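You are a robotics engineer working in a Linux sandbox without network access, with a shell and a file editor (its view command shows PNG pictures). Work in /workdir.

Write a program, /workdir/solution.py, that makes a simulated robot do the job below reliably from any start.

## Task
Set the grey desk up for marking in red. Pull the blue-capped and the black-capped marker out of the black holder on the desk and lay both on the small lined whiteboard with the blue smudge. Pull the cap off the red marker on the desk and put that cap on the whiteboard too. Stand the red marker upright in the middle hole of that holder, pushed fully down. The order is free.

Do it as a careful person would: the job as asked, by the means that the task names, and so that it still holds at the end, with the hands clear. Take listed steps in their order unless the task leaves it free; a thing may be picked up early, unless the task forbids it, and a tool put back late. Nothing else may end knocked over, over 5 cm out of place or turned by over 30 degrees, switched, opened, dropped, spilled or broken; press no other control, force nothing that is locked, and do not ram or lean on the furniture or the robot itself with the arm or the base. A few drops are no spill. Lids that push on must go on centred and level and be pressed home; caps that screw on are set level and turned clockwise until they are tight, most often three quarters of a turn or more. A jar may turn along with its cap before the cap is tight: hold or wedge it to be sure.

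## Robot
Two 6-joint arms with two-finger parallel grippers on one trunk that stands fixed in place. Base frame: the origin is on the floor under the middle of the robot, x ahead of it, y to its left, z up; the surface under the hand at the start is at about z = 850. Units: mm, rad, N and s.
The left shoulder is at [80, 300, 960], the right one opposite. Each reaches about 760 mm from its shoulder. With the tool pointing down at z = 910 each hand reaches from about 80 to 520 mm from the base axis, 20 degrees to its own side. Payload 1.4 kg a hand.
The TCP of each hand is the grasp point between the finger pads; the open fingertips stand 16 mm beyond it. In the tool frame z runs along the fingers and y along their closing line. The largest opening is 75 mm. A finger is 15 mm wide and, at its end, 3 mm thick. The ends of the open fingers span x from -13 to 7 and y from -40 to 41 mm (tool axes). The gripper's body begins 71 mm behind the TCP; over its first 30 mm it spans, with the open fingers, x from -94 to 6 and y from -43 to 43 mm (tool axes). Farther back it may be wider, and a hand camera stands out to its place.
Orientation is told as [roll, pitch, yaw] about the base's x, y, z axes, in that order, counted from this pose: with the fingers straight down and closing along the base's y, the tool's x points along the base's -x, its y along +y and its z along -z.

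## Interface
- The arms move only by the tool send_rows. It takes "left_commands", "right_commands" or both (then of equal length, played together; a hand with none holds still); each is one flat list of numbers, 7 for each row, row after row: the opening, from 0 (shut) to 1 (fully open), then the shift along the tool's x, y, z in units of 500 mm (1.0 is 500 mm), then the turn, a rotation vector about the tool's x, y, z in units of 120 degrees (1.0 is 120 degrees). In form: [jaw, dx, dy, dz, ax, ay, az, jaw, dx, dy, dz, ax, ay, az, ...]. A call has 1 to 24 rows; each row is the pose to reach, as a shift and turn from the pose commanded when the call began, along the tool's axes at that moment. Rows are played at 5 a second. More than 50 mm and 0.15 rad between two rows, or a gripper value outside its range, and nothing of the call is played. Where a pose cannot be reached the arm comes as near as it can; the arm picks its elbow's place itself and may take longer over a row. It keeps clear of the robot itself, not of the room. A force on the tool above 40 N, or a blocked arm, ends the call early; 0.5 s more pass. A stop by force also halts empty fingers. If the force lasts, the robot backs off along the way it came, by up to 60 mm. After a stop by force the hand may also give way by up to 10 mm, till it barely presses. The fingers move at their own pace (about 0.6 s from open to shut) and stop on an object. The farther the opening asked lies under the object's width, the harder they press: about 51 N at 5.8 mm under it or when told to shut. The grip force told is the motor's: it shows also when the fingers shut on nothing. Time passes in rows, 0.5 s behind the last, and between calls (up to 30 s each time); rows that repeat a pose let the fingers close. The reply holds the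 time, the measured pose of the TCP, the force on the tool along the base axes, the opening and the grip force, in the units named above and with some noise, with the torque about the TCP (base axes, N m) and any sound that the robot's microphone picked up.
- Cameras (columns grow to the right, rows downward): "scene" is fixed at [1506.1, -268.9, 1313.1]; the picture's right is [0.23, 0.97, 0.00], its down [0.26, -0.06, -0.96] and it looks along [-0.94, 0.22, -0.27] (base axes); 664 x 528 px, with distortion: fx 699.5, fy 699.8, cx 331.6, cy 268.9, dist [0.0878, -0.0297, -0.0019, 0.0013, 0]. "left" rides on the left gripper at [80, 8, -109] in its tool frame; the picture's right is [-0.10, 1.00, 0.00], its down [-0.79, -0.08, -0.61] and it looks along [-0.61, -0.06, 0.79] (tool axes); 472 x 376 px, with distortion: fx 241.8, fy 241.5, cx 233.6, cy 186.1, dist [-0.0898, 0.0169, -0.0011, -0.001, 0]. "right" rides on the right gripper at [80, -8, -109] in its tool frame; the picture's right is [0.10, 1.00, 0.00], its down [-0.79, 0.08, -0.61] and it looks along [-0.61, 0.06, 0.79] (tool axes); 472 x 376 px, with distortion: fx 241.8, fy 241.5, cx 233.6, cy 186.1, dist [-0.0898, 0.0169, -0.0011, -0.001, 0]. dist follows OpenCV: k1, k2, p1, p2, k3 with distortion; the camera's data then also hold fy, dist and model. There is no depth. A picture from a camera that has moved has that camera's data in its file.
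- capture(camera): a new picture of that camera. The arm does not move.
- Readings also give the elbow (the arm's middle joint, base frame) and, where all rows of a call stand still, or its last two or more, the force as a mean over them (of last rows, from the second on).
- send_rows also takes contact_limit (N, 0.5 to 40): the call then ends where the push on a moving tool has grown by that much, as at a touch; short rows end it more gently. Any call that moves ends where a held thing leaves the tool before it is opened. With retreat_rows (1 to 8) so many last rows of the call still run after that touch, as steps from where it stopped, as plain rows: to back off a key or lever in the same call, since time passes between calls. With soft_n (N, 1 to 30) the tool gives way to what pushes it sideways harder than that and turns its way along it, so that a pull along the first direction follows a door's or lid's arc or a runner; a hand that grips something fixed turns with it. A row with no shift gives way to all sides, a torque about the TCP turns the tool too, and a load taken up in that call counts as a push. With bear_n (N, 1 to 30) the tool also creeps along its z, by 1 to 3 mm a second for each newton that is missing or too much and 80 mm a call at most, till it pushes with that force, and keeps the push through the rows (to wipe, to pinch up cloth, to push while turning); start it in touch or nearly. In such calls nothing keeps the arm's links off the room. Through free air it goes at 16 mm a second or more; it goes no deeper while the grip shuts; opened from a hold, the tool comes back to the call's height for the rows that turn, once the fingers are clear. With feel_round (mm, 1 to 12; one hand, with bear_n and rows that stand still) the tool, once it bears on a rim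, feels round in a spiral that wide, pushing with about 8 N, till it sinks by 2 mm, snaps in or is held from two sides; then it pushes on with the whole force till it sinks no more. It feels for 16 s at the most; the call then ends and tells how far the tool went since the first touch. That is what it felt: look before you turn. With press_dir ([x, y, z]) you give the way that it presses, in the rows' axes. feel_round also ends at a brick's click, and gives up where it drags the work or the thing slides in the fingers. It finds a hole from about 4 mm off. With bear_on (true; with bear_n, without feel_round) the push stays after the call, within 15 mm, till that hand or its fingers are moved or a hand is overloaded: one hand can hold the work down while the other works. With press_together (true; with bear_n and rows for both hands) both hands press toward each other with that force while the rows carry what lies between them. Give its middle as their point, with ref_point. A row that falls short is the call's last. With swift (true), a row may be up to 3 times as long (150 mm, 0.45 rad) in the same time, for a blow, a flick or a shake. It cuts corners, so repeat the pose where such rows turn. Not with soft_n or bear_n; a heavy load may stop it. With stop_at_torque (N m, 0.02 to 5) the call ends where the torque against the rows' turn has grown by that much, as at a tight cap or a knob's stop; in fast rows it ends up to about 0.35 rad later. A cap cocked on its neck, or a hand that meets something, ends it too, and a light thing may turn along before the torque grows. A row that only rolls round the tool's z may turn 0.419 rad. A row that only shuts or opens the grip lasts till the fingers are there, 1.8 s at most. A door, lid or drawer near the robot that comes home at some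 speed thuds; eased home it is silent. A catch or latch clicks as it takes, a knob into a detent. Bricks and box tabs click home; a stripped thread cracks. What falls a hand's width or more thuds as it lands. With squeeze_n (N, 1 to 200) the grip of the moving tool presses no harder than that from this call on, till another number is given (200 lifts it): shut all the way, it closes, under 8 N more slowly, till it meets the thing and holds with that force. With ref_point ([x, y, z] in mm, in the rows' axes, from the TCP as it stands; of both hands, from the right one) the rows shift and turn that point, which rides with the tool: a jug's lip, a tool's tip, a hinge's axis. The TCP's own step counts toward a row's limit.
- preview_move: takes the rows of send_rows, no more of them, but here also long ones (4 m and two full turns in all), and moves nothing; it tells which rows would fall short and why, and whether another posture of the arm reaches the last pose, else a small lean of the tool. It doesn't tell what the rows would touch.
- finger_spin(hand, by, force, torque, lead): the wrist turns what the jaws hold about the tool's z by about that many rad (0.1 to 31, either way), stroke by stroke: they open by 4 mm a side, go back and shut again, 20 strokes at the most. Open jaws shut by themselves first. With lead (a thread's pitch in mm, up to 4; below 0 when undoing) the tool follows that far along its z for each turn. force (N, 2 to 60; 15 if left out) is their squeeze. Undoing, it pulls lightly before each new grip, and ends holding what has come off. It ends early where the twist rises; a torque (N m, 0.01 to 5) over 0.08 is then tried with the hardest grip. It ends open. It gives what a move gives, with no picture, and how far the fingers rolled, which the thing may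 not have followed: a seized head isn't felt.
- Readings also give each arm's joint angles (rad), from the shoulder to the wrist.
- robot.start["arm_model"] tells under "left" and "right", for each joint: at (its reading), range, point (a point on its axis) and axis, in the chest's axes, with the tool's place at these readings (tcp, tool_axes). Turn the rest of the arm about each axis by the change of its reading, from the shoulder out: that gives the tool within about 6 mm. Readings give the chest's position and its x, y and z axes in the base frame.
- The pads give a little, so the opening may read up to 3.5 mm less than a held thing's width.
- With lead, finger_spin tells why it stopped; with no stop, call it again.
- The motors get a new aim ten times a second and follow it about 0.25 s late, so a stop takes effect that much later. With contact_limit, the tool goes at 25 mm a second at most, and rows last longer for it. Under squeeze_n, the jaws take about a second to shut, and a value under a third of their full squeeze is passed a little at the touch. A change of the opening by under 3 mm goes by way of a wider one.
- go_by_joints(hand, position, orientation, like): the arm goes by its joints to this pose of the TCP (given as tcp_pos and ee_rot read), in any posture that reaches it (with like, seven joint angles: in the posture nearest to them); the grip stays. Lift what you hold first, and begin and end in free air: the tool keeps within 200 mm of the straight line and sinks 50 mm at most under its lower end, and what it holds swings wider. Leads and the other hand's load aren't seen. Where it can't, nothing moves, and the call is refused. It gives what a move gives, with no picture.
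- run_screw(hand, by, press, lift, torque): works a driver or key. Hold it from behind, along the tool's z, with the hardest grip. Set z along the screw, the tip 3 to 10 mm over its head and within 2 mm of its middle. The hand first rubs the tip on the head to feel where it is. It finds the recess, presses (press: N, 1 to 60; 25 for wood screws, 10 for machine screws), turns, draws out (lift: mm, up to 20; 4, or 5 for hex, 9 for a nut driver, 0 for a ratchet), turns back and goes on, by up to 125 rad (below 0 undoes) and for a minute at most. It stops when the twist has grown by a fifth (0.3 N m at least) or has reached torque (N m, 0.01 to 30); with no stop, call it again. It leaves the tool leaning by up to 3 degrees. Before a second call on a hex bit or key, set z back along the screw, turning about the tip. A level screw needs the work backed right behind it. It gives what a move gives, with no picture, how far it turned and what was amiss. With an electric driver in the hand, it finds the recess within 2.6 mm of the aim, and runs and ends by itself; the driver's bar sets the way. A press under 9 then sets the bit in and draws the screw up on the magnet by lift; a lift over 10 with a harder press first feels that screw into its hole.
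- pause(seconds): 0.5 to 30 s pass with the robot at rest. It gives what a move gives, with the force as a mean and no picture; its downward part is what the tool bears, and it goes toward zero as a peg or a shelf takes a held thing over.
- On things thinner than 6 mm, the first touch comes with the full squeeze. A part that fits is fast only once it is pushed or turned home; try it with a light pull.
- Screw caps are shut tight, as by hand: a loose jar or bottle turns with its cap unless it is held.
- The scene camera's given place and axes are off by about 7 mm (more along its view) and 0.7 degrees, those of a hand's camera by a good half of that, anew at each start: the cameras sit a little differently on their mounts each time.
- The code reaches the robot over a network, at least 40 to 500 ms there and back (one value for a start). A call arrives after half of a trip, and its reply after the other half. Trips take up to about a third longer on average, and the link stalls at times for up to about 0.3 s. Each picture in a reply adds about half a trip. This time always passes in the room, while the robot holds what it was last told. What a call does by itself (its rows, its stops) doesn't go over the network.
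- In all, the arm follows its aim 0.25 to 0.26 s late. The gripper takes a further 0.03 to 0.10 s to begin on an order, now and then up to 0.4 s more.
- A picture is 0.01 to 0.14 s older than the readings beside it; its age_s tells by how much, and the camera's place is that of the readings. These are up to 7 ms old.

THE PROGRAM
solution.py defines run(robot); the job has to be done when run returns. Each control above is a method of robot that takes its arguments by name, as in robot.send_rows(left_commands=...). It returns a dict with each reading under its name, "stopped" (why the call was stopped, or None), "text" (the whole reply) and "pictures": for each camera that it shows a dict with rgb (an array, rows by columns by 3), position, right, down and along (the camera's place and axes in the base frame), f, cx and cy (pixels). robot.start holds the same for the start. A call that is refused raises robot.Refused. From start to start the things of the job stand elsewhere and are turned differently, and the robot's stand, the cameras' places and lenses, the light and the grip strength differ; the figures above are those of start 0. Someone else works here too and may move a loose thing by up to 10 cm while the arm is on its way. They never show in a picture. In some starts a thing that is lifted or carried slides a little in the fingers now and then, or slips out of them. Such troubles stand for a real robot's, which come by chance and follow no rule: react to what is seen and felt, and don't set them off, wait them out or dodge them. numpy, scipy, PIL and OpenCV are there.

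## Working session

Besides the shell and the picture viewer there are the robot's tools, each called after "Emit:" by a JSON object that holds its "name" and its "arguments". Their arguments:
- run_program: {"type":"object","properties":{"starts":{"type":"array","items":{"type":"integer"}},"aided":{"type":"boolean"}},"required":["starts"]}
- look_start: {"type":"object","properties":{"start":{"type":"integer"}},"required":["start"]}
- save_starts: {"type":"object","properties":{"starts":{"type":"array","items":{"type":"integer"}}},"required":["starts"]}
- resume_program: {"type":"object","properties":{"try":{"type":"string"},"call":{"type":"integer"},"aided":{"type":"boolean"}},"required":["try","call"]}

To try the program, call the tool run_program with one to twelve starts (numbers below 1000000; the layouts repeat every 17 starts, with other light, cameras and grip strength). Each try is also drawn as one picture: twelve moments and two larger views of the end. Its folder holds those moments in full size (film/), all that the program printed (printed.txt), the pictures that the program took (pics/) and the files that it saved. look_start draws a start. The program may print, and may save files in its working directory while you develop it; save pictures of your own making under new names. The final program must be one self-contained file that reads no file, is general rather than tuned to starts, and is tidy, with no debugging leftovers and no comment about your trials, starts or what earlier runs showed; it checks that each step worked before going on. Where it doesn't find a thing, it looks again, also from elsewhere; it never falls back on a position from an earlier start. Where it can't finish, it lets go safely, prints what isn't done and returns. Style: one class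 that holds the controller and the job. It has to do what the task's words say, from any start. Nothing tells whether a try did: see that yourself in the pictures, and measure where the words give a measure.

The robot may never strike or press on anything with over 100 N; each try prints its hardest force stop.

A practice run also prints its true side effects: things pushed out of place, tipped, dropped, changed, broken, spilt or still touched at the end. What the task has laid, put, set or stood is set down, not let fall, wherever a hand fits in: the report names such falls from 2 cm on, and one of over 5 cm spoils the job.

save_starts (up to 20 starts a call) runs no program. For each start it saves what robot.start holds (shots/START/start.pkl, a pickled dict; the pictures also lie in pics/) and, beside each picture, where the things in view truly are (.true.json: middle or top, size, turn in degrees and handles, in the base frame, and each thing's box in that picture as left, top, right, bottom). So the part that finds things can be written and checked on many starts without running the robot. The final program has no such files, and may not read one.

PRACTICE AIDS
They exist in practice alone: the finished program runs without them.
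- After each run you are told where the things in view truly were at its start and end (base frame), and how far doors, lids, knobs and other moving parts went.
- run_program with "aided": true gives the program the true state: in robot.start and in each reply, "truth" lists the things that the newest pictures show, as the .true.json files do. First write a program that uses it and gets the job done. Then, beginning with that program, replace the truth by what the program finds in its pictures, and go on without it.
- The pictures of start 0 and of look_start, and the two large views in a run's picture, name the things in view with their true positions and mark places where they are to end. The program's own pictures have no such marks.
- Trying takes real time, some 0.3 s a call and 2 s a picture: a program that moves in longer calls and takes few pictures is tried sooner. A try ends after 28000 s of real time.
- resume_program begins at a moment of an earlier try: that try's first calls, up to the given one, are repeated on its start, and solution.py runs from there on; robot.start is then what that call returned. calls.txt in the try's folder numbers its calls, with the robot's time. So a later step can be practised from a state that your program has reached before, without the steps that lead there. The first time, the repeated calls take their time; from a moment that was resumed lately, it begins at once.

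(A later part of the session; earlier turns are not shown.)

```bash
cd /workdir; sed -n 1,480p dev/core.py
```

```text
"""Sets the desk up for marking in red.

The blue and the black marker go from the holder onto the whiteboard, the red marker's cap is pulled
off and laid beside them, and the red marker is stood in the holder's middle hole. Things are found
by fitting their outlines to the pictures; every grasp and the insertion are steered by sight.
A pose is a pair (origin, axes), the axes as columns. Units: mm, and degrees where not said otherwise.
"""
from functools import partial
from itertools import islice, product
from operator import attrgetter, itemgetter
from types import SimpleNamespace

import cv2
import numpy as np
from scipy.optimize import least_squares
from scipy.spatial.transform import Rotation

UP = np.array([0.0, 0.0, 1.0])
OTHER = {'left': 'right', 'right': 'left'}
DESK = 850.0

# The arms: the joints that move, their dead band (rad) and their stiffness (N mm / rad).
JOINTS, ELBOW = [0, 1, 3, 4, 5, 6], 2
DEAD_BAND = np.array([3.0, 11.0, 9.0, 8.0, 3.0, 3.5]) / 1000
STIFFNESS = np.array([80.0, 80.0, 80.0, 20.0, 20.0, 15.0]) * 1000
FULL_GAP = 75.0

# The gripper in the tool frame: a finger's outline and root (y from its inner face), the palm, the rest.
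FINGER = np.array([[5.7, 24.4, -55.1], [4.5, 7.8, -11.7], [4.1, 3.1, 16.1], [3.3, 0.7, 16.8],
                   [-8.7, 0.3, 15.0], [-43.4, 1.8, -25.6]])
FINGER_ROOT = np.array([[6.0, 27, -68], [-90, 27, -68], [-90, 2, -68]])
PALM = np.array(list(product((4.0, -43, -90), (-44, 0, 44), (-64, -100))))
WRIST_AND_CAMERA = np.array(list(product((-80.0, -8), (-35, 35), (-140, -190))) +
                            list(product((62.0, 98), (-24, 24), (-92, -128))) + [(35, 0, -110)])

# A marker, along its axis from the tail.
PLUG, BAND, CAP = (0.0, 14.0), (89.0, 96.0), (102.0, 142.0)
BARREL_R, CAP_R, NECK_R = 5.5, 6.5, 3.0
MIDDLE = 71.0

# The holder, about the mouth of its middle hole, and the whiteboard, about the middle of its top.
HOLDER_BOX = np.array([[-29.7, -54.0, -61.7], [29.7, 77.0, -0.2]])
HOLES, HOLE_R, HOLE_DEPTH, HOLDER_TOP = (-38.5, 0.0, 38.5), 7.0, 30.0, DESK + 62
BOARD_HALF, BOARD_TOP = np.array([150.0, 110.0]), DESK + 5


# ---------------------------------------------------------------- geometry

def unit(v):
    v = np.asarray(v, float)
    return v / np.maximum(np.linalg.norm(v, axis=-1, keepdims=True), 1e-9)


def turn(rotvec):
    return Rotation.from_rotvec(rotvec).as_matrix()


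def rotvec_of(matrix):
    return Rotation.from_matrix(matrix).as_rotvec()


def angle_between(a, b):
    return np.degrees(np.arccos(np.clip((unit(a) * unit(b)).sum(-1), -1, 1)))


def direction(bearing, dip=0.0):
    """The unit vector with this bearing about z that dips by `dip` below the level."""
    bearing, dip = np.radians(bearing), np.radians(dip)
    return np.stack(np.broadcast_arrays(np.cos(bearing) * np.cos(dip), np.sin(bearing) * np.cos(dip), -np.sin(dip)), -1)


def bearing_of(v):
    return np.degrees(np.arctan2(v[..., 1], v[..., 0]))


def facing(axis, towards):
    """Axes whose z is `axis` and whose x points as well as it can along `towards`."""
    y = unit(np.cross(axis, towards))
    return np.stack([np.cross(y, axis), y, np.broadcast_to(axis, y.shape)], -1)


def placed(points, origins, frames):
    """A model's points (m, 3) at one pose or at many."""
    return origins[..., None, :] + points @ np.swapaxes(frames, -1, -2)


def grip_at(along, depth, lean, way=1):
    """The pose in the tool frame of a marker gripped `along` from its middle, `depth` beyond the TCP.

    Its tail is on the camera's side, or with `way` -1 its cap.
    """
    axis = -np.array([np.cos(np.radians(lean)), 0, np.sin(np.radians(lean))])
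    return depth * UP - along * axis, facing(way * axis, UP)


def hand_pose(grip, origin, axis, heading):
    """The tool's pose when a thing held at `grip` lies so and the fingers point about along `heading`."""
    axes = facing(axis, heading) @ facing(grip[1][:, 2], UP).T
    return origin - axes @ grip[0], axes


def from_above(axis, roll):
    """The heading of fingers that come down on a lying thing, rolled about its axis."""
    roll = np.radians(roll)[..., None]
    return unit(np.cross(axis, UP)) * np.sin(roll) - UP * np.cos(roll)


def stood_off(pose, back, rise=0.0):
    return pose[0] - back * pose[1][..., 2] + rise * UP, pose[1]


def spine(thing):
    """Points along a marker's or the cap's axis, about its middle."""
    return np.outer(np.linspace(-1, 1, 7), UP) * (np.ptp(CAP) / 2 if thing == 'cap' else MIDDLE)


# ---------------------------------------------------------------- arms

def make_arm(start, hand, wrist=(0.0, 0.0, 0.0)):
    """An arm whose last three joints stand `wrist` (rad) past their readings, with the TCP as read at the start."""
    model, chest = start['arm_model'][hand], np.array(start['chest position'])
    at, limits, points, spins = (np.array(model[key], float)[JOINTS] for key in ('at', 'range', 'point', 'axis'))
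    past = np.r_[0, 0, 0, wrist]
    arm = SimpleNamespace(at=at - past, low=limits[:, 0] - np.minimum(past, 0), high=limits[:, 1] - np.maximum(past, 0),
                          points=points + chest, spins=unit(spins), tcp=model['tcp'] + chest,
                          axes=np.array(model['tool_axes']).T)
    shift = arm.tcp - forward(arm, at)[0]
    arm.points, arm.tcp = arm.points + shift, arm.tcp + shift
    return arm


def forward(arm, joints):
    """The tool's origin, axes and Jacobian at these joint angles (..., 6)."""
    batch = joints.shape[:-1]
    steps = turn((arm.spins * (joints - arm.at)[..., None]).reshape(-1, 3)).reshape(*batch, 6, 3, 3)
    axes, shift, points, spins = np.broadcast_to(np.eye(3), (*batch, 3, 3)), np.zeros((*batch, 3)), [], []
    for i in range(6):
        points.append(axes @ arm.points[i] + shift)
        spins.append(axes @ arm.spins[i])
        axes = axes @ steps[..., i, :, :]
        shift = points[-1] - axes @ arm.points[i]
    origin, points, spins = axes @ arm.tcp + shift, np.stack(points, -2), np.stack(spins, -2)
    columns = np.concatenate([np.cross(spins, origin[..., None, :] - points), spins], -1)
    return origin, axes @ arm.axes, np.swapaxes(columns, -1, -2)


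def inverse(arm, pose, seed=None):
    """The joint angles that come nearest to one tool pose or to many, and by how much they miss."""
    origins, frames = pose[0].reshape(-1, 3), pose[1].reshape(-1, 3, 3)
    joints = np.tile(arm.at if seed is None else seed, (len(origins), 1))
    weights = np.array([1, 1, 1, 200, 200, 200.0])
    for _ in range(40):
        origin, axes, jacobian = forward(arm, joints)
        error = np.c_[origins - origin, rotvec_of(frames @ np.swapaxes(axes, 1, 2))] * weights
        if np.abs(error).max() < 0.02:
            break
        across = np.swapaxes(jacobian, 1, 2) * weights
        step = np.linalg.solve(across @ np.swapaxes(across, 1, 2) + 50 * np.eye(6), across @ error[..., None])[..., 0]
        joints = np.clip(joints + step / np.maximum(2 * np.abs(step).max(1, keepdims=True), 1), arm.low, arm.high)
    return joints.reshape(*pose[0].shape[:-1], 6), np.linalg.norm(error, axis=1).reshape(pose[0].shape[:-1])


def fit_wrist(start, hand, sightings, holder):
    """The wrist's offsets and the holder's level pose that best explain what a hand's camera saw.

    A sighting holds the joint angles and the holder's pose in the tool frame.
    """
    def unpack(unknown):
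        return np.radians(unknown[:3]), (holder[0] + np.r_[unknown[3:5], 0], turn(np.radians(unknown[5]) * UP) @ holder[1])

    def misses(unknown):
        wrist, truly = unpack(unknown)
        arm, parts = make_arm(start, hand, wrist), [unknown / [5, 5, 5, 20, 20, 2]]
        for joints, seen in sightings:
            origin, axes, _ = forward(arm, joints)
            parts += [(origin + axes @ seen[0] - truly[0]) / 4, np.degrees(rotvec_of(axes @ seen[1] @ truly[1].T)) / 0.8]
        return np.concatenate(parts)

    DEBUG.say('wrist', hand, *(lambda x: (x, misses(x)[6:]))(least_squares(misses, np.zeros(6), loss='cauchy', f_scale=2).x))  # DBG
    return unpack(least_squares(misses, np.zeros(6), loss='cauchy', f_scale=2).x)


# ---------------------------------------------------------------- pictures

def make_view(picture):
    """A picture with its camera, and the maps in which colours (tint) and their edges are looked for."""
    rgb = picture['rgb'].astype(np.float32)
    grey = rgb.mean(2)
    plain = (grey > 70) & (rgb.max(2) < 250) & (np.ptp(rgb, axis=2) < 0.3 * grey)
    if plain.sum() > 500:
        rgb /= np.median(rgb[plain] / grey[plain][:, None], 0)
    r, g, b = cv2.split(cv2.GaussianBlur(rgb, (0, 0), 0.6))
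    grey = (r + g + b) / 3
    light = grey / max(float(np.percentile(grey, 85)), 1.0)
    red = np.clip(((r - np.maximum(g, b) - np.abs(g - b)) / (r + 15) - 0.1) / 0.2, 0, 1)
    blue = np.clip(((b - np.maximum(r, g) - np.abs(r - g)) / (b + 15) - 0.2) / 0.2, 0, 1)
    black = np.clip((0.5 - light) / 0.2, 0, 1) * (1 - np.maximum(red, blue))
    first, _, second = np.linalg.svd([picture['right'], picture['down'], picture['along']])
    eye = np.array(picture['position'], float)
    return SimpleNamespace(
        eye=eye, pivot=eye, axes=first @ second, lens=[float(picture[key]) for key in ('f', 'fy', 'cx', 'cy')],
        dist=[float(k) for k in picture['dist']], free=np.ones(grey.shape, np.uint8), light=light, tilt=0.7,
        rgb=picture['rgb'],  # DBG
        tint={'red': red, 'blue': blue, 'black': black},
        edge={'red': r - (g + b) / 2, 'blue': b - (r + g) / 2, 'black': -grey, 'white': grey,
              'hole': -60 * np.log(grey + 8)})


def in_frame(view, origin, axes):
    """The same view, told in the frame with this origin and these axes."""
    return SimpleNamespace(**{**vars(view), 'eye': (view.eye - origin) @ axes,
                              'pivot': (view.pivot - origin) @ axes, 'axes': view.axes @ axes})


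def pixels(view, points):
    """Where points (..., 3) show in a view."""
    seen = (points - view.eye.astype(points.dtype)) @ view.axes.T.astype(points.dtype)
    depth = np.maximum(seen[..., 2], 1.0)
    x, y = np.clip(seen[..., 0] / depth, -1.6, 1.6), np.clip(seen[..., 1] / depth, -1.6, 1.6)
    (fx, fy, cx, cy), (k1, k2, p1, p2, k3) = view.lens, view.dist
    r2 = x * x + y * y
    gain = 1 + r2 * (k1 + r2 * (k2 + r2 * k3)) + 2 * (p1 * y + p2 * x)
    return np.stack([fx * (x * gain + p2 * r2) + cx, fy * (y * gain + p1 * r2) + cy], -1)


def sample(image, uv):
    return cv2.remap(image, uv.astype(np.float32), None, cv2.INTER_LINEAR, borderMode=cv2.BORDER_REPLICATE)


def masked(view, image):
    """The image with NaN on its border and where the gripper hides it."""
    image = np.where(view.free > 0, image, np.float32(np.nan))
    image[[0, -1]] = image[:, [0, -1]] = np.nan
    return image


def probe(view, image, points, origins, frames):
    """Samples an image at a model's points, for many poses of the model."""
    return sample(image, pixels(view, placed(np.float32(points), np.float32(origins), np.float32(frames))))


def hide_gripper(view, gap):
    """Marks the pixels that the gripper covers, in a view told in the tool frame."""
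    finger = np.vstack([FINGER, FINGER_ROOT]) + [0, gap / 2, 0]
    parts = [finger[corners] * [1, side, 1] for side in (1, -1) for corners in ([1, 2, 3, 4, 5], [0, 1, 5, 6, 7, 8])]
    for part in parts + [PALM]:
        cv2.fillConvexPoly(view.free, cv2.convexHull(np.int32(np.round(pixels(view, part)))), 0)
    view.free[:] = cv2.erode(view.free, np.ones((3, 3), np.uint8))


# ---------------------------------------------------------------- finding things roughly

def search(score, prior, spread, count=30000, pivot=None):
    """The best-scoring pose within `spread` (shift, then turn) of the prior: the best tries are kept and varied.

    With `pivot`, the turns about x and y go about that point.
    """
    random = np.random.default_rng(0)
    lever = np.zeros(3) if pivot is None else prior[0] - pivot
    spread = np.asarray(spread, float)
    tries = random.uniform(-1, 1, (count, 6)) * spread
    jitter = np.minimum(spread / 3, [8, 8, 8, 5, 5, 8])
    for shrink in (1, 0.7, 0.5, 0.35, 0.2, 0.1):
        origins = prior[0] + tries[:, :3] + np.cross(np.radians(tries[:, 3:]) * [1, 1, 0], lever)
        frames = Rotation.from_euler('zyx', tries[:, :2:-1], degrees=True).as_matrix() @ prior[1]
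        marks = np.concatenate([score(origins[i:i + 20000], frames[i:i + 20000]) for i in range(0, len(tries), 20000)])
        order = np.argsort(-marks * (1 - 0.015 * ((tries / np.maximum(spread, 1e-6)) ** 2).sum(1)))
        kept = tries[order[:int(200 * shrink)]]
        varied = np.repeat(kept, 30, 0) + random.normal(size=(30 * len(kept), 6)) * jitter * shrink
        tries = np.vstack([kept, np.clip(varied, -spread, spread)])
    return (origins[order[0]], frames[order[0]]), float(marks[order[0]])


def marker_score(view, colour, parts, close=False):
    """Scores poses (0 to 1) by how well a marker's stripes show there. Parts: plug, barrel, neck, cap.

    `close` to the fingers white lies in their shadow, so only the darkest of what is around counts as black.
    """
    def spots(lengths, across=(0,), near=4.5):
        return [[near, y, length] for length in lengths for y in across]

    patches = {
        'plug': [(spots((3, 7, 11), (-2, 2)), 'ink', 1.5), (spots((18, 22)), 'white', 1),
                 (spots((4, 10), (-10, 10), 0) + spots([-8], near=0), 'ground', 1)],
        'barrel': [(spots((45, 58, 71, 84), (-2.5, 2.5)), 'white', 1.5), (spots([92.5], (-2, 2)), 'ink', 1.3),
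                   (spots([99], (-2, 2)), 'white', 1)],
        'neck': [(spots((110, 116, 122), near=2), 'ink', 1),
                 (spots((112, 120), (-6, 6), 0) + spots([138], (-2, 2)), 'ground', 1)],
        'cap': [(spots((106, 116, 127, 138), (-3.5, 3.5)), 'ink', 2), (spots((110, 134), (-11.5, 11.5), 0), 'ground', 1),
                (spots([151], near=0), 'ground', 0.5)]}
    groups = [group for part in parts for group in patches[part]]
    if 'barrel' not in parts:
        groups.append((spots((93, 88), near=0), 'ground', 0.7))
    middle = middle_of(parts) * UP
    points = np.array([spot for group in groups for spot in group[0]]) - middle
    anchors = np.array([np.mean(group[0], 0) * UP for group in groups if group[1] == 'ink']) - middle
    image = masked(view, view.tint[colour])
    if close and colour == 'black':
        shade = np.log(view.edge['white'] + 8)
        image *= np.clip(2 - 2 * (shade - cv2.erode(shade, cv2.getStructuringElement(cv2.MORPH_ELLIPSE, (9, 9)))), 0, 1)

    def score(origins, frames):
        marks = np.zeros(len(origins))
        likely = (probe(view, image, anchors, origins, frames) > 0.3).any(1)
        if likely.any():
            origins = origins[likely]
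            values = probe(view, image, points, origins, facing(frames[likely, :, 2], view.eye - origins))
            total = 0
            for (_, kind, weight), part in zip(groups, np.split(values, np.cumsum([len(g[0]) for g in groups]), 1)):
                part = np.nan_to_num(part, nan=0.35) if kind == 'ink' else np.nan_to_num(1 - part, nan=0.8)
                floor = 0.5 if (kind, colour) == ('ground', 'black') else 0.05
                total = total + weight * np.log(floor + (1 - floor) * part.mean(1))
            marks[likely] = np.exp(total / sum(group[2] for group in groups))
        return marks
    return score


def middle_of(parts):
    """Where along a marker the origin of its model lies: a cap alone has its own."""
    return MIDDLE if 'barrel' in parts else sum(CAP) / 2


def holder_score(view):
    """Scores poses by how well a dark box on a lighter ground fills the holder's silhouette."""
    middle, half = HOLDER_BOX.mean(0), np.ptp(HOLDER_BOX, axis=0) / 2
    rims = [(*order, a, b) for order in ((0, 1, 2), (1, 2, 0), (2, 0, 1)) for a in (-1, 1) for b in (-1, 1)]
    points = np.zeros((len(rims), 3, 2, 3))
    for spots, (along, first, second, a, b) in zip(points, rims):
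        spots[..., along] = half[along] * np.array([[-0.75], [0], [0.75]])
        spots[..., first], spots[..., second] = a * (half[first] + [-3, 3]), b * (half[second] + [-3, 3])
    points = points.reshape(-1, 3) + middle
    image = masked(view, view.light + 0.08)

    def score(origins, frames):
        inside, outside = np.moveaxis(probe(view, image, points, origins, frames).reshape(-1, len(rims), 3, 2), -1, 0)
        step = np.clip((0.85 - inside) / 0.3, 0, 1) * (0.2 + 0.8 * np.clip((outside / inside - 1.05) / 0.5, 0, 1))
        eye = np.einsum('ni,nij->nj', view.eye - origins, frames) - middle
        outer = np.stack([(a * eye[:, i] > half[i]) != (b * eye[:, j] > half[j]) for _, i, j, a, b in rims], 1)
        return (np.nan_to_num(step, nan=0.4).mean(2) * outer).sum(1) / np.maximum(outer.sum(1), 1)
    return score


def board_score(view):
    """Scores poses by how well a bright rectangle with a blue smudge in its middle shows there."""
    spots = np.vstack([direction(np.arange(0, 360, 45)) * radius for radius in (7, 18, 85)])
    rim = np.array([[*np.roll([side * (BOARD_HALF[k] + off), share * BOARD_HALF[1 - k]], k), 0] for k, side, share, off
                    in product((0, 1), (-1, 1), np.linspace(-0.85, 0.85, 5), (-7, 2, 7))])
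    bluish = view.edge['blue'] / (view.edge['white'] + 30) * np.clip((view.light - 0.3) / 0.2, 0, 1)
    bluish, bright = masked(view, cv2.GaussianBlur(bluish, (0, 0), 2)), masked(view, np.log(view.light + 0.15))

    def score(origins, frames):
        blue = probe(view, bluish, spots, origins, frames)
        around = np.clip(np.nan_to_num(blue[:, 16:]), -0.05, 0.1).mean(1, keepdims=True)
        smudge = np.nan_to_num(np.clip((blue[:, :16] - around) / 0.1, 0, 1), nan=0.4).mean(1)
        light = probe(view, bright, rim, origins, frames).reshape(len(origins), -1, 3)
        step = np.nan_to_num(np.clip((light[..., 0] - light[..., 1:].min(2)) / 0.08, 0, 1), nan=0.3).mean(1)
        return (0.05 + 0.95 * smudge) ** 0.35 * (0.05 + 0.95 * step) ** 0.65
    return score


# ---------------------------------------------------------------- fitting outlines

def stroke(corners, channel, count, swell=1.0):
    """Edge samples (point, tangent, channel, swell) along a polyline that has `channel` high on its left.

    `swell` tells how much blur pushes such an edge outward; 0 marks an edge of either sign.
    """
    corners = np.asarray(corners, float)
    return [(a + (b - a) * (i + 0.5) / count, unit(b - a), channel, swell)
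            for a, b in zip(corners, corners[1:]) for i in range(count)]


def finger_outline(_):
    side = FINGER + [0, FULL_GAP / 2, 0]
    return [edge for corners in (side, side[::-1] * [1, -1, 1]) for a, b in zip(corners, corners[1:])
            for edge in stroke([a, b], 'black', int(np.clip(np.linalg.norm(a - b) / 3, 3, 12)))]


def marker_outline(colour, parts):
    """The outline of these parts of a marker, as a function of the eye's place in the marker's frame."""
    middle = middle_of(parts)

    def outline(eye):
        level = eye[2] + middle

        def sides(low, high, radius, count, channel=colour, swell=3.0):
            return (stroke([[0, radius, low], [0, radius, high]], channel, count, swell) +
                    stroke([[0, -radius, high], [0, -radius, low]], channel, count, swell))

        def rim(at, radius, coloured_above, end=False):
            arc = direction(np.linspace(-40, 40, 6) * (1 if coloured_above else -1)) * radius
            far_side = end and (level < at) == coloured_above
            return stroke(arc * [-1 if far_side else 1, 1, 1] + at * UP, colour, 1)

        edges = []
        if 'plug' in parts:
            edges += sides(PLUG[0] + 2, PLUG[1] - 2, BARREL_R - 0.2, 7)
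            edges += rim(PLUG[0], BARREL_R, True, end=True) + rim(PLUG[1], BARREL_R, False)
        if 'barrel' in parts:
            edges += sides(BAND[0] + 1.5, BAND[1] - 1.5, BARREL_R, 4)
            edges += rim(BAND[0], BARREL_R, True) + rim(BAND[1], BARREL_R, False)
        if 'barrel' in parts and 'plug' not in parts:
            edges += sides(45, BAND[0] - 3, BARREL_R, 6, 'white', 0)
        if 'neck' in parts:
            edges += sides(CAP[0] + 5, CAP[0] + 16, NECK_R, 4)
        if 'cap' in parts:
            alone = 'barrel' not in parts
            edges += sides(CAP[0] + 3, CAP[1] - 3, CAP_R, 8) + rim(CAP[1], CAP_R - 0.5, False, end=True)
            edges += rim(CAP[0], CAP_R if alone or level > CAP[0] else BARREL_R, True, end=alone)
        spin = facing(UP, eye)
        return [(spin @ (point - middle * UP), spin @ tangent, *rest) for point, tangent, *rest in edges]
    return outline


def holder_outline(eye):
    """The holder's silhouette and the rims of its holes."""
    corners = np.array(list(product(*HOLDER_BOX.T)))
    rays = (corners - eye) @ facing(unit(HOLDER_BOX.mean(0) - eye), UP + 1e-3)
    hull = cv2.convexHull(np.float32(rays[:, :2] / np.maximum(rays[:, 2:], 1)), returnPoints=False).ravel()[::-1]
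    edges = []
    for a, b in zip(corners[hull], corners[np.roll(hull, -1)]):
        edges += stroke([a + 0.04 * (b - a), b + 0.04 * (a - b)], 'black', int(np.linalg.norm(b - a) / 6))
    for y in HOLES:
        edges += stroke(direction(np.linspace(0, 360, 21)) * HOLE_R + [0, y, 0], 'hole', 1, 0.5)
    return edges


def board_outline(_):
    return stroke(np.c_[[[1, 1], [-1, 1], [-1, -1], [1, -1], [1, 1]] * BOARD_HALF, np.zeros(5)], 'white', 16)


def find_edges(view, outline, pose, reach):
    """Looks across each sample of an outline, `reach` pixels to either side, for the step in the picture."""
    points, tangents, channels, swells = map(np.array, zip(*outline((view.eye - pose[0]) @ pose[1])))
    uv = pixels(view, placed(points, *pose))
    along = unit(pixels(view, placed(points + tangents, *pose)) - uv)
    out = along[:, ::-1] * [-1, 1]
    steps = np.arange(-reach - 1.5, reach + 1.51, 0.5)
    lines = uv[:, None] + out[:, None] * steps[:, None]
    profile = np.zeros(lines.shape[:2])
    for name in set(channels):
        mine = channels == name
        profile[mine] = sum(sample(view.edge[name], lines[mine] + k * along[mine, None]) for k in (-1, 0, 1)) / 3
    drop, steps = profile[:, :-4] - profile[:, 4:], steps[2:-2]
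    drop = np.where(swells[:, None] == 0, np.abs(drop), drop)
    peak = (drop[:, 1:-1] >= drop[:, :-2]) & (drop[:, 1:-1] >= drop[:, 2:])
    merit = peak * np.sqrt(np.maximum(drop[:, 1:-1], 0)) * np.exp(-0.7 * (steps[1:-1] / reach) ** 2)
    best = merit.argmax(1) + 1
    before, top, after = (drop[np.arange(len(points)), best + k] for k in (-1, 0, 1))
    shift = steps[best] + np.clip(0.25 * (after - before) / np.maximum(2 * top - before - after, 1e-3), -0.25, 0.25)
    found = uv + out * shift[:, None]
    clear = np.isfinite(sample(masked(view, view.light), np.stack([uv - 2 * out, uv + 2 * out, found], 1))).all(1)
    strength = np.clip((top - 3) / 25, 0, 1) * (merit.max(1) > 0) * clear
    return SimpleNamespace(points=points, found=found, out=out, strength=strength, clear=clear, swells=swells)


def fit_edges(views, outline, starts, prior, sigma, slack=0.0, reaches=(4, 3, 2.5, 2, 1.5, 1.5)):
    """Refines a pose so that the outline lies on the pictures' edges, from a rough pose in each view.

    `prior` and `sigma` hold the pose where the pictures tell little. With `slack`, the views share an
    unknown turn about their pivots (`skew`), and each has a little play of its own. `match` is the
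    share of the outline that the last view shows.
    """
    origin, axes = starts[-1]
    own = np.r_[np.radians([0.1 * slack] * 3), [0.2 * slack] * 3, 0.3]
    sigma = np.r_[sigma[:3], np.radians(sigma[3:]), np.radians([slack] * 3), np.tile(own, len(views))] + 1e-5
    shared, play = np.zeros(3), np.zeros((len(views), 7))

    def as_seen(i):
        skew = turn(shared + play[i, :3])
        return views[i].pivot + skew @ (origin - views[i].pivot) + play[i, 3:6], skew @ axes

    for reach in reaches:
        seen = [find_edges(view, outline, pose, reach) for view, pose in zip(views, starts)]
        for _ in range(4):
            rows, misses, weights = [], [], []
            for i, (view, edges) in enumerate(zip(views, seen)):
                pose = as_seen(i)
                points = placed(edges.points, *pose)
                uv = pixels(view, points)
```

```bash
cd /workdir; sed -n 480,900p dev/core.py
```

```text
                uv = pixels(view, points)
                slope = np.stack([((pixels(view, points + d / 10) - uv) * edges.out).sum(1) * 10 for d in np.eye(3)], 1)
                swing = np.cross(points - view.pivot, slope)
                mine = np.zeros((len(points), len(views), 7))
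                mine[:, i] = np.c_[swing, slope, edges.swells]
                rows.append(np.c_[slope, np.cross(points - pose[0], slope), swing, mine.reshape(len(points), -1)])
                misses.append(((edges.found - uv) * edges.out).sum(1) - play[i, 6] * edges.swells)
                weights.append(edges.strength / (1 + (2 * misses[-1] / reach) ** 2) ** 2)
            match = weights[-1].sum() / max(seen[-1].clear.sum(), 15)
            rows, misses, weights = np.vstack(rows), np.concatenate(misses), np.concatenate(weights) / 0.6 ** 2
            pull = np.r_[prior[0] - origin, rotvec_of(prior[1] @ axes.T), -shared, -play.ravel()]
            step = np.linalg.solve(rows.T @ (rows * weights[:, None]) + np.diag(sigma ** -2.0),
                                   rows.T @ (weights * misses) + pull / sigma ** 2)
            origin, axes = origin + step[:3], turn(step[3:6]) @ axes
            shared, play = shared + step[6:9], play + step[9:].reshape(-1, 7)
        starts = [as_seen(i) for i in range(len(views))]
    DEBUG.fit(views, outline, starts, seen, match)  # DBG
    return SimpleNamespace(pose=(origin, axes), skew=turn(shared), seen=starts, match=match)


def level(pose, height):
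    """The same place and heading, flat at this height."""
    return np.r_[pose[0][:2], height], facing(UP, pose[1][:, 0])


def empty_holes(view, holder):
    """The holes of the holder at this pose that show as dark spots in a view."""
    rings = np.array([direction(np.arange(0, 360, 30)) * radius + [0, y, 0]
                      for y, radius in product(HOLES, (HOLE_R / 2, HOLE_R + 4.5))])
    light = probe(view, masked(view, view.edge['white'] + 8), rings.reshape(-1, 3), holder[0][None], holder[1][None])
    return [y for y, (inside, around) in zip(HOLES, light.reshape(len(HOLES), 2, -1))
            if np.median(around) > 1.8 * inside.mean()]


# The things that stand level. A fit may be right above the merit `fair` and is right above `sure`.
HOLDER = SimpleNamespace(name='holder', score=holder_score, outline=holder_outline, height=HOLDER_TOP,
                         fair=0.3, sure=0.45)
BOARD = SimpleNamespace(name='whiteboard', score=board_score, outline=board_outline, height=BOARD_TOP,
                        fair=0.58, sure=0.62)


def fit_level(view, kind, near, reach, yaw):
    """The merit (0 to 1) and the pose of the best fit within `reach` and `yaw` of `near`, searched tile by tile.

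    The holder's silhouette is the same end for end, so with `yaw` over 90 its holes have to show which end is which.
    """
    def refine(start):
        return fit_edges([view], kind.outline, [start], level(start, kind.height),
                         [99, 99, 12, view.tilt, view.tilt, 30], reaches=(6, 4, 3, 2.5, 2, 1.5, 1.5))

    score, loose, tiles, best = kind.score(view), 1.8 * view.tilt, np.ceil(np.divide(reach, 130)), (0.0, near)
    tile, swing = reach / tiles, min(yaw, 90)
    for steps in product(*(np.arange(1 - count, count, 2) for count in tiles)):
        pose, mark = search(score, (np.r_[near[0][:2] + steps * tile, kind.height], near[1]),
                            [*tile, 10 + 2 * loose, loose, loose, swing + loose],
                            int(10000 * (1 + view.tilt) + tile.prod() * swing / 50), view.pivot)
        fits = [refine(pose)] if mark > max(best[0], 0.5) else []
        if fits and kind is HOLDER and yaw > 90:
            origin, axes = fits[0].pose
            fits.append(refine((origin + axes[:, 1] * HOLDER_BOX[:, 1].sum(), axes * [-1, -1, 1])))
            fits = [fit for fit in fits if empty_holes(view, fit.pose)]
        best = max([best] + [(mark * fit.match, fit.pose) for fit in fits], key=itemgetter(0))
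    DEBUG.say(kind.name, best[0], best[1][0], bearing_of(best[1][1][:, 0]))  # DBG
    return best


def see(view, kind, near, least=0.25):
    """The pose of the holder or the whiteboard as a view shows it, about where it is expected; or None."""
    merit, pose = fit_level(view, kind, near, (35, 35), 8)
    return pose if merit > least else None


def board_margin(board, points):
    """How far the outermost of the points (..., m, 3) lies inside the whiteboard's rim."""
    return (BOARD_HALF - np.abs((points - board[0]) @ board[1])[..., :2]).min((-1, -2))


# ---------------------------------------------------------------- the controller and the job

class DeskSetter:
    """Moves the arms, keeps track of the things and does the job. A step that goes wrong raises RuntimeError."""

    def __init__(self, robot):
        self.robot = robot
        self.motors = {hand: make_arm(robot.start, hand) for hand in OTHER}
        self.arms, self.tilt = dict(self.motors), dict.fromkeys(OTHER, 4.5)
        self.gap = dict.fromkeys(OTHER, FULL_GAP)
        self.held, self.grip, self.mount = dict.fromkeys(OTHER), {}, {}
        self.parked = set()
        self.holder = self.board = None
        self.scene_shift = np.zeros(3)
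        self.holes, self.laid, self.last_seen = {}, {}, {}
        self.doubted, self.watches = None, 0
        self.capped, self.seated, self.checked = True, False, False
        self.take_reading(robot.start)
        for hand in OTHER:
            self.forget_aim(hand)

    # ------------------------------------------------------------ moving

    def take_reading(self, reading):
        """Notes a reading, and the joint angles that give its tool poses."""
        self.reading, self.joints = reading, {}
        for hand, motors in self.motors.items():
            axes = Rotation.from_euler('xyz', reading[hand + '_ee_rot']).as_matrix() * [-1, 1, -1]
            self.joints[hand], _ = inverse(motors, (np.array(reading[hand + '_tcp_pos'], float), axes),
                                           np.array(reading[hand + '_joint angles'])[JOINTS])

    def pose(self, hand):
        return forward(self.arms[hand], self.joints[hand])[:2]

    def forget_aim(self, hand):
        """Takes the motors to be aimed where they are. They rest at aim - bias - DEAD_BAND * drag."""
        motors = self.motors[hand]
        motors.aim, motors.bias, motors.drag = self.joints[hand], np.zeros(6), np.zeros(6)

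    def play(self, paths):
        """Sends each hand's joint aims as rows, and checks that they ran and that nothing was dropped."""
        for first in range(0, max(map(len, paths.values())), 24):
            commands = {}
            for hand, path in paths.items():
                motors, aims = self.motors[hand], path[first:first + 24]
                (origin, axes, _), (origins, frames, _) = forward(motors, motors.aim), forward(motors, aims)
                rows = np.c_[np.full(len(aims), self.gap[hand] / FULL_GAP), (origins - origin) @ axes / 500,
                             np.degrees(rotvec_of(axes.T @ frames)) / 120]
                commands[hand + '_commands'] = rows.ravel().tolist()
            self.take_reading(self.robot.send_rows(**commands))
            halted = self.reading['stopped'] or 'out of reach' in self.reading['text']
            for hand, path in paths.items():
                motors = self.motors[hand]
                self.parked.discard(hand)
                for aim in path[first:first + 24]:
                    motors.aim, motors.drag = aim, np.clip(motors.drag + (aim - motors.aim) / DEAD_BAND, -1, 1)
                if halted:
                    self.forget_aim(hand)
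            self.check_held()
            if halted:
                raise RuntimeError(f'a move ended early ({self.reading["stopped"] or "out of reach"})')

    def check_held(self):
        lost = [hand for hand in OTHER if self.held[hand] and self.reading[hand + '_finger_gap'] < 5]
        names = ' and '.join(self.held[hand] for hand in lost)
        for hand in lost:
            self.last_seen[self.held[hand]], self.held[hand] = np.r_[self.pose(hand)[0][:2], DESK], None
        if lost:
            raise RuntimeError(f'{names} slipped out of the fingers')

    def follow(self, hand, path, loaded=False):
        """Moves through these joint angles, aiming past each by the joints' dead band."""
        arm, motors, aims = self.arms[hand], self.motors[hand], []
        drag, before = motors.drag, self.joints[hand]
        for joints in path:
            drag, before = np.clip(drag + (joints - before) / 0.001, -1, 1), joints
            aims.append(np.clip(joints + motors.bias + DEAD_BAND * drag, arm.low + 0.01, arm.high - 0.01))
        self.play({hand: self.spaced(hand, [motors.aim] + aims, 45, 0.14)})
        if not loaded:
            if np.abs(self.joints[hand] - path[-1]).max() > 0.03:
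                self.take_reading(self.robot.pause(seconds=0.5))
            motors.bias = np.clip(motors.aim - self.joints[hand] - DEAD_BAND * motors.drag, -0.04, 0.04)

    def spaced(self, hand, path, shift, angle):
        """The path after its first point, filled in so that no step is longer than `shift` and `angle` (rad).

        The joints go slower the straighter the elbow is.
        """
        steps = []
        for a, b in zip(path, path[1:]):
            origins, frames, _ = forward(self.arms[hand], np.linspace(a, b, 9))
            shifts, turns = np.diff(origins, axis=0), rotvec_of(frames[1:] @ np.swapaxes(frames[:-1], 1, 2))
            count = max(8 * np.linalg.norm(shifts, axis=1).max() / shift, 8 * np.linalg.norm(turns, axis=1).max() / angle,
                        np.abs(b - a).max() / angle / np.clip(min(a[ELBOW], b[ELBOW]) / 1.4, 0.3, 1))
            steps.extend(np.linspace(a, b, int(count) + 2)[1:])
        return np.array(steps)

    def steer(self, hand, goal, step=15.0, within=None, loaded=False):
        """Moves the tool straight to a pose; with `within`, corrects until it rests that near."""
        for _ in range(3):
            origin, axes = self.pose(hand)
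            swing = rotvec_of(goal[1] @ axes.T)
            count = int(max(np.linalg.norm(goal[0] - origin) / step, np.linalg.norm(swing) / 0.08)) + 1
            shares = np.linspace(0, 1, count + 1)[1:, None]
            path, misses = inverse(self.arms[hand], (origin + shares * (goal[0] - origin), turn(shares * swing) @ axes),
                                   self.joints[hand])
            if misses.max() > 25:
                raise RuntimeError(f'the {hand} hand cannot reach there')
            self.follow(hand, path, loaded)
            DEBUG.say('steer', hand, goal[0], 'err', self.pose(hand)[0] - goal[0], misses.max())  # DBG
            if within is None or np.linalg.norm(self.pose(hand)[0] - goal[0]) < within:
                break

    def travel(self, hand, goal):
        """Moves the tool to a pose by the joints, on the shortest of many routes that keeps clear of things."""
        arm, start = self.arms[hand], self.joints[hand]
        end, miss = inverse(arm, goal)
        if miss > 25:
            raise RuntimeError(f'the {hand} hand cannot reach there')
        random = np.random.default_rng(0)
        detours = random.normal(size=(150, 1, 6)) * [0.15, 0.3, 0.3, 0.3, 0.1, 0] * np.linspace(0, 1.3, 150)[:, None, None]
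        shares = np.linspace(0, 1, 21)[:, None]
        bulge = np.sin(np.pi * shares) ** random.uniform(0.5, 1.5, (150, 1, 1))
        routes = np.clip(start + shares * (end - start) + detours * bulge, arm.low, arm.high)
        origins, frames, _ = forward(arm, routes)
        desk, things = self.clearance(hand, origins, frames)
        length = np.linalg.norm(np.diff(origins, axis=1), axis=2).sum(1) + 100 * np.abs(detours).sum((1, 2))
        crowding = np.maximum(30 - desk, 0) ** 2 + 2 * np.maximum(35 - things, 0) ** 2
        best = np.argmin(length + 0.5 * crowding.sum(1))
        count = len(self.spaced(hand, [start, end], 28, 0.11)) + int(np.abs(detours[best]).sum() * 6) + 1
        eased = np.linspace(0, 1, count + 1)[1:]
        eased -= np.sin(2 * np.pi * eased) / (2 * np.pi) * 0.3
        self.follow(hand, np.stack([np.interp(eased, shares[:, 0], joint) for joint in routes[best].T], 1))
        DEBUG.say('travel', hand, goal[0], 'err', self.pose(hand)[0] - goal[0], 'route', best, desk[best].min(), things[best].min())  # DBG

    def touch_down(self, hand, most):
        """Lowers the tool in short steps until it no longer follows; tells whether that was within `most`."""
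        origin, axes = self.pose(hand)
        for depth in np.arange(4, most + 4, 4):
            self.steer(hand, (origin - depth * UP, axes), step=3, loaded=True)
            if self.pose(hand)[0][2] > origin[2] - depth + 4.5:
                return True
        return False

    def pushing(self, hand, force):
        """How far the joints must be aimed past where they are for the tool to push with this force."""
        return force @ forward(self.arms[hand], self.joints[hand])[2][:3] / STIFFNESS

    def set_gap(self, hand, gap):
        if self.held[hand]:
            raise RuntimeError(f'the {hand} hand is not free')
        if gap != self.gap[hand]:
            self.gap[hand], parked = gap, self.parked & {hand}
            self.play({hand: np.tile(self.motors[hand].aim, (2, 1))})
            self.parked |= parked

    def release(self, hand, gap):
        self.held[hand] = None
        self.set_gap(hand, gap)

    def seize(self, hand, thing, grip):
        self.set_gap(hand, 0)
        gap = self.reading[hand + '_finger_gap']
        if not 7 < gap < 16:
            self.set_gap(hand, 35)
            raise RuntimeError(f'the fingers missed {thing} (gap {gap:.0f} mm)')
        self.held[hand], self.grip[hand] = thing, grip

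    # ------------------------------------------------------------ planning

    def body(self, hand):
        """Points on the hand and on what it holds, in the tool frame."""
        finger = np.vstack([FINGER, FINGER_ROOT, (FINGER[0] + FINGER[1]) / 2]) + [0, max(self.gap[hand], 12) / 2, 0]
        load = [placed(spine(self.held[hand]), *self.grip[hand])] if self.held[hand] else []
        return np.vstack([finger, finger * [1, -1, 1], PALM, WRIST_AND_CAMERA] + load)

    def clearance(self, hand, origins, frames, ignore=None):
        """How far the hand at these poses is above the desk, and from the holder, its markers and the other hand."""
        points = placed(self.body(hand), origins, frames)
        other = placed(self.body(OTHER[hand]), *self.pose(OTHER[hand]))
        squares = (points ** 2).sum(-1)[..., None] - 2 * points @ other.T + (other ** 2).sum(1)
        gaps = [np.sqrt(np.maximum(squares.min(-1), 0)) - 15]
        if self.holder is not None:
            local = (points - self.holder[0]) @ self.holder[1]
            pens = [np.array([[-8, y - 8, 0], [8, y + 8, CAP[1] - HOLE_DEPTH]])
                    for thing, y in self.holes.items() if thing != ignore]
            for box in [HOLDER_BOX] + pens:
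                beyond = np.maximum(box[0] - local, local - box[1])
                gaps.append(np.linalg.norm(np.maximum(beyond, 0), axis=-1) + np.minimum(beyond.max(-1), 0))
        return points[..., 2].min(-1) - BOARD_TOP, np.min(gaps, 0).min(-1)

    def choose(self, hand, poses, cost, stand_offs=((0, 0),), room=20.0, ignore=None):
        """Which of the tool poses is best, given its cost, reach and room at each stand-off; None if none will do."""
        arm, cost = self.arms[hand], np.array(cost, float)
        for back, rise in stand_offs:
            pose = stood_off(poses, back, rise)
            joints, misses = inverse(arm, pose)
            spare = np.minimum(np.minimum(joints - arm.low, arm.high - joints).min(1), (joints[:, ELBOW] - 0.5) / 3)
            desk, things = self.clearance(hand, *pose, ignore)
            cost += 300 * np.maximum(0.15 - spare, 0) + 2 * np.maximum(room - things, 0)
            cost[(misses > 1) | (spare < 0.02) | (things < 2) | (desk < -15)] = np.inf
        return int(np.argmin(cost)) if np.isfinite(cost).any() else None

    def choose_grip(self, hand, pose, options, stand_offs, room, ignore=None):
        """The best (grip, heading) for a thing at this pose from options (grip, heading, cost), or None."""
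        poses = [hand_pose(grip, pose[0], pose[1][:, 2], heading) for grip, heading, _ in options]
        best = self.choose(hand, tuple(map(np.array, zip(*poses))), [cost for *_, cost in options], stand_offs, room, ignore)
        return None if best is None else options[best][:2]

    def bearing(self, hand, points):
        return bearing_of(points - self.arms[hand].points[0])

    def park(self, hand):
        if hand not in self.parked:
            side = np.sign(self.arms[hand].points[0][1])
            spots = np.array(list(product((440.0, 400, 350), (300 * side, 350 * side), DESK + np.array([130, 180, 230]))))
            frames = np.tile(facing(direction(0, 35), -UP), (len(spots), 1, 1))
            best = self.choose(hand, (spots, frames), np.abs(spots - spots[0]).sum(1) / 5, room=70) or 0
            self.travel(hand, (spots[best], frames[best]))
            self.parked.add(hand)

    def aim_camera(self, hand, spot, distance, dips, swings=(0, -20, 20, -40, 40)):
        """Turns the hand's camera on a spot, so that it shows beside the fingers; tells whether it could."""
        dip, swing, extra = np.array(list(product(dips, swings, (0, 40, 80))), float).T
        bearing = self.bearing(hand, spot) + swing
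        frames = facing(direction(bearing, dip + 18), direction(bearing, dip + 108))
        origins = spot - (distance + extra[:, None]) * direction(bearing, dip) - frames @ self.mount[hand][0]
        cost = np.abs(dip - dips[0]) + np.abs(swing - swings[0]) / 2 + extra / 4
        best = self.choose(hand, (origins, frames), cost, room=45)
        if best is not None:
            self.travel(hand, (origins[best], frames[best]))
        return best is not None

    # ------------------------------------------------------------ looking

    def calibrate_camera(self, hand):
        """Finds where the hand's camera truly sits from the outline of the open fingers."""
        picture, fits = self.reading['pictures'][hand], []
        for attempt in range(2):
            if attempt:
                self.steer(hand, stood_off(self.pose(hand), 0, 30))
                picture = self.robot.capture(camera=hand)['pictures'][hand]
            view, nominal = in_frame(make_view(picture), *self.pose(hand)), (np.zeros(3), np.eye(3))
            fit = fit_edges([view], finger_outline, [nominal], nominal, [4, 3, 4, 0.3, 0.3, 0.3],
                            reaches=(16, 12, 8, 5, 3, 2, 1.5))
            fits.append((fit.match, in_frame(view, *fit.pose)))
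            if fit.match > 0.55:
                break
        view = max(fits, key=itemgetter(0))[1]
        self.mount[hand] = view.eye, view.axes
        DEBUG.say('mount', hand, view.eye, fit.match)  # DBG

    def calibrate_wrist(self, hand):
        """Finds how far the wrist is off its readings: the holder must show level and in one place from all sides."""
        self.park(OTHER[hand])
        sightings = []
        for dips, swings in ((58, 50, 42), (0, 20, -20)), ((28, 34), (0, 20, -20)), ((44, 36, 28), (25, -25)), ((50, 40, 22), (-25, 0)):
            self.find_holder()
            seen = self.aim_camera(hand, self.holder[0] - 20 * UP, 290, dips, swings) and \
                see(self.look(hand), HOLDER, self.holder, HOLDER.sure)
            if seen:
                origin, axes = self.pose(hand)
                sightings.append((self.joints[hand], ((seen[0] - origin) @ axes, axes.T @ seen[1])))
                wrist, holder = fit_wrist(self.robot.start, hand, sightings, self.holder)
                self.arms[hand], self.tilt[hand] = make_arm(self.robot.start, hand, wrist), 3 / len(sightings)
            if len(sightings) == 2:
                self.holder = holder
                return

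    def calibrate_scene(self):
        """Shifts the scene camera's views so that they have the holder where the hands have it."""
        seen = see(self.look('scene'), HOLDER, self.holder)
        if seen:
            self.scene_shift += (self.holder[0] - seen[0]) * [1, 1, 0]

    def look(self, camera):
        """A new view from a camera, told in the base frame."""
        view = make_view(self.robot.capture(camera=camera)['pictures'][camera])
        if camera == 'scene':
            return in_frame(view, -self.scene_shift, np.eye(3))
        (view.eye, view.axes), view.pivot, view.tilt = self.mount[camera], np.zeros(3), self.tilt[camera]
        hide_gripper(view, self.reading[camera + '_finger_gap'])
        origin, axes = self.pose(camera)
        return in_frame(view, -origin @ axes, axes.T)

    def survey(self, first, hands=tuple(OTHER)):
        """Yields (spot, view) from the hands' cameras over the desk, beginning at a spot and going outward."""
        grid = np.array(list(product((430.0, 600), (-330, -110, 110, 330), [DESK])))
        for i, spot in enumerate([first, *grid[np.argsort(np.linalg.norm(grid - first, axis=1))]]):
            nearer = 'left' if spot[1] > 0 else 'right'
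            for hand in [hand for hand in (nearer, OTHER[nearer]) if hand in hands][:2 if i == 0 else 1]:
                self.park(OTHER[hand])
                if not self.held[hand]:
                    self.set_gap(hand, FULL_GAP)
                if self.aim_camera(hand, spot, 320, (62, 54, 46, 38, 70)):
                    yield spot, self.look(hand)

    def locate(self, kind, known):
        """Finds the holder or the whiteboard: where it was, anywhere in the scene, then with the hands' cameras."""
        anywhere, yaw = (np.array([520.0, 0, DESK]), known[1] if known else np.eye(3)), 90 if known else 180
        scene = self.look('scene')
        there, pose = fit_level(scene, kind, known, (25, 25), 8) if known else (0.0, None)
        if there > kind.sure:
            return level(pose, kind.height)
        best = fit_level(scene, kind, anywhere, (250, 430), yaw)
        if there > max(0.25, 0.8 * best[0]):
            return known
        views = self.survey(np.r_[(best[1] if best[0] > 0.25 else known or anywhere)[0][:2], DESK])
        while best[0] < kind.fair:
            spot, view = next(views, (None, None))
            if view is None:
                raise RuntimeError(f'the {kind.name} was not found')
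            best = fit_level(view, kind, (spot, anywhere[1]), (130, 200), yaw)
        return level(best[1], kind.height)

    def find_holder(self):
        self.holder = self.locate(HOLDER, self.holder)

    def find_board(self):
        self.board = self.locate(BOARD, self.board)

    def model(self, thing, standing=False):
        """The colour of a thing and which parts of a marker show on it."""
        if thing == 'cap':
            return 'red', ['cap']
        return thing, ['plug'] * (not standing) + ['barrel', 'neck' if thing == 'red' and not self.capped else 'cap']

    def in_hole(self, y, holder=None):
        origin, axes = holder or self.holder
        return origin + axes @ [0, y, MIDDLE - HOLE_DEPTH], axes

    def see_standing(self, view, thing):
        """Notes in which hole of the holder a view shows a marker; tells whether it does."""
        holder = thing != 'cap' and see(view, HOLDER, self.holder)
        if not holder:
            return False
        score = marker_score(view, *self.model(thing, standing=True))
        ruled_out = empty_holes(view, holder) + [y for other, y in self.holes.items() if other != thing]
        mark, y = max(((search(score, self.in_hole(y, holder), [4, 4, 5, 4, 4, 0], 2000)[1], y)
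                       for y in HOLES if y not in ruled_out), default=(0, None))
        DEBUG.say('standing', thing, mark, y, ruled_out)  # DBG
        if mark > 0.78:
            self.holes[thing] = y
        return mark > 0.78
```

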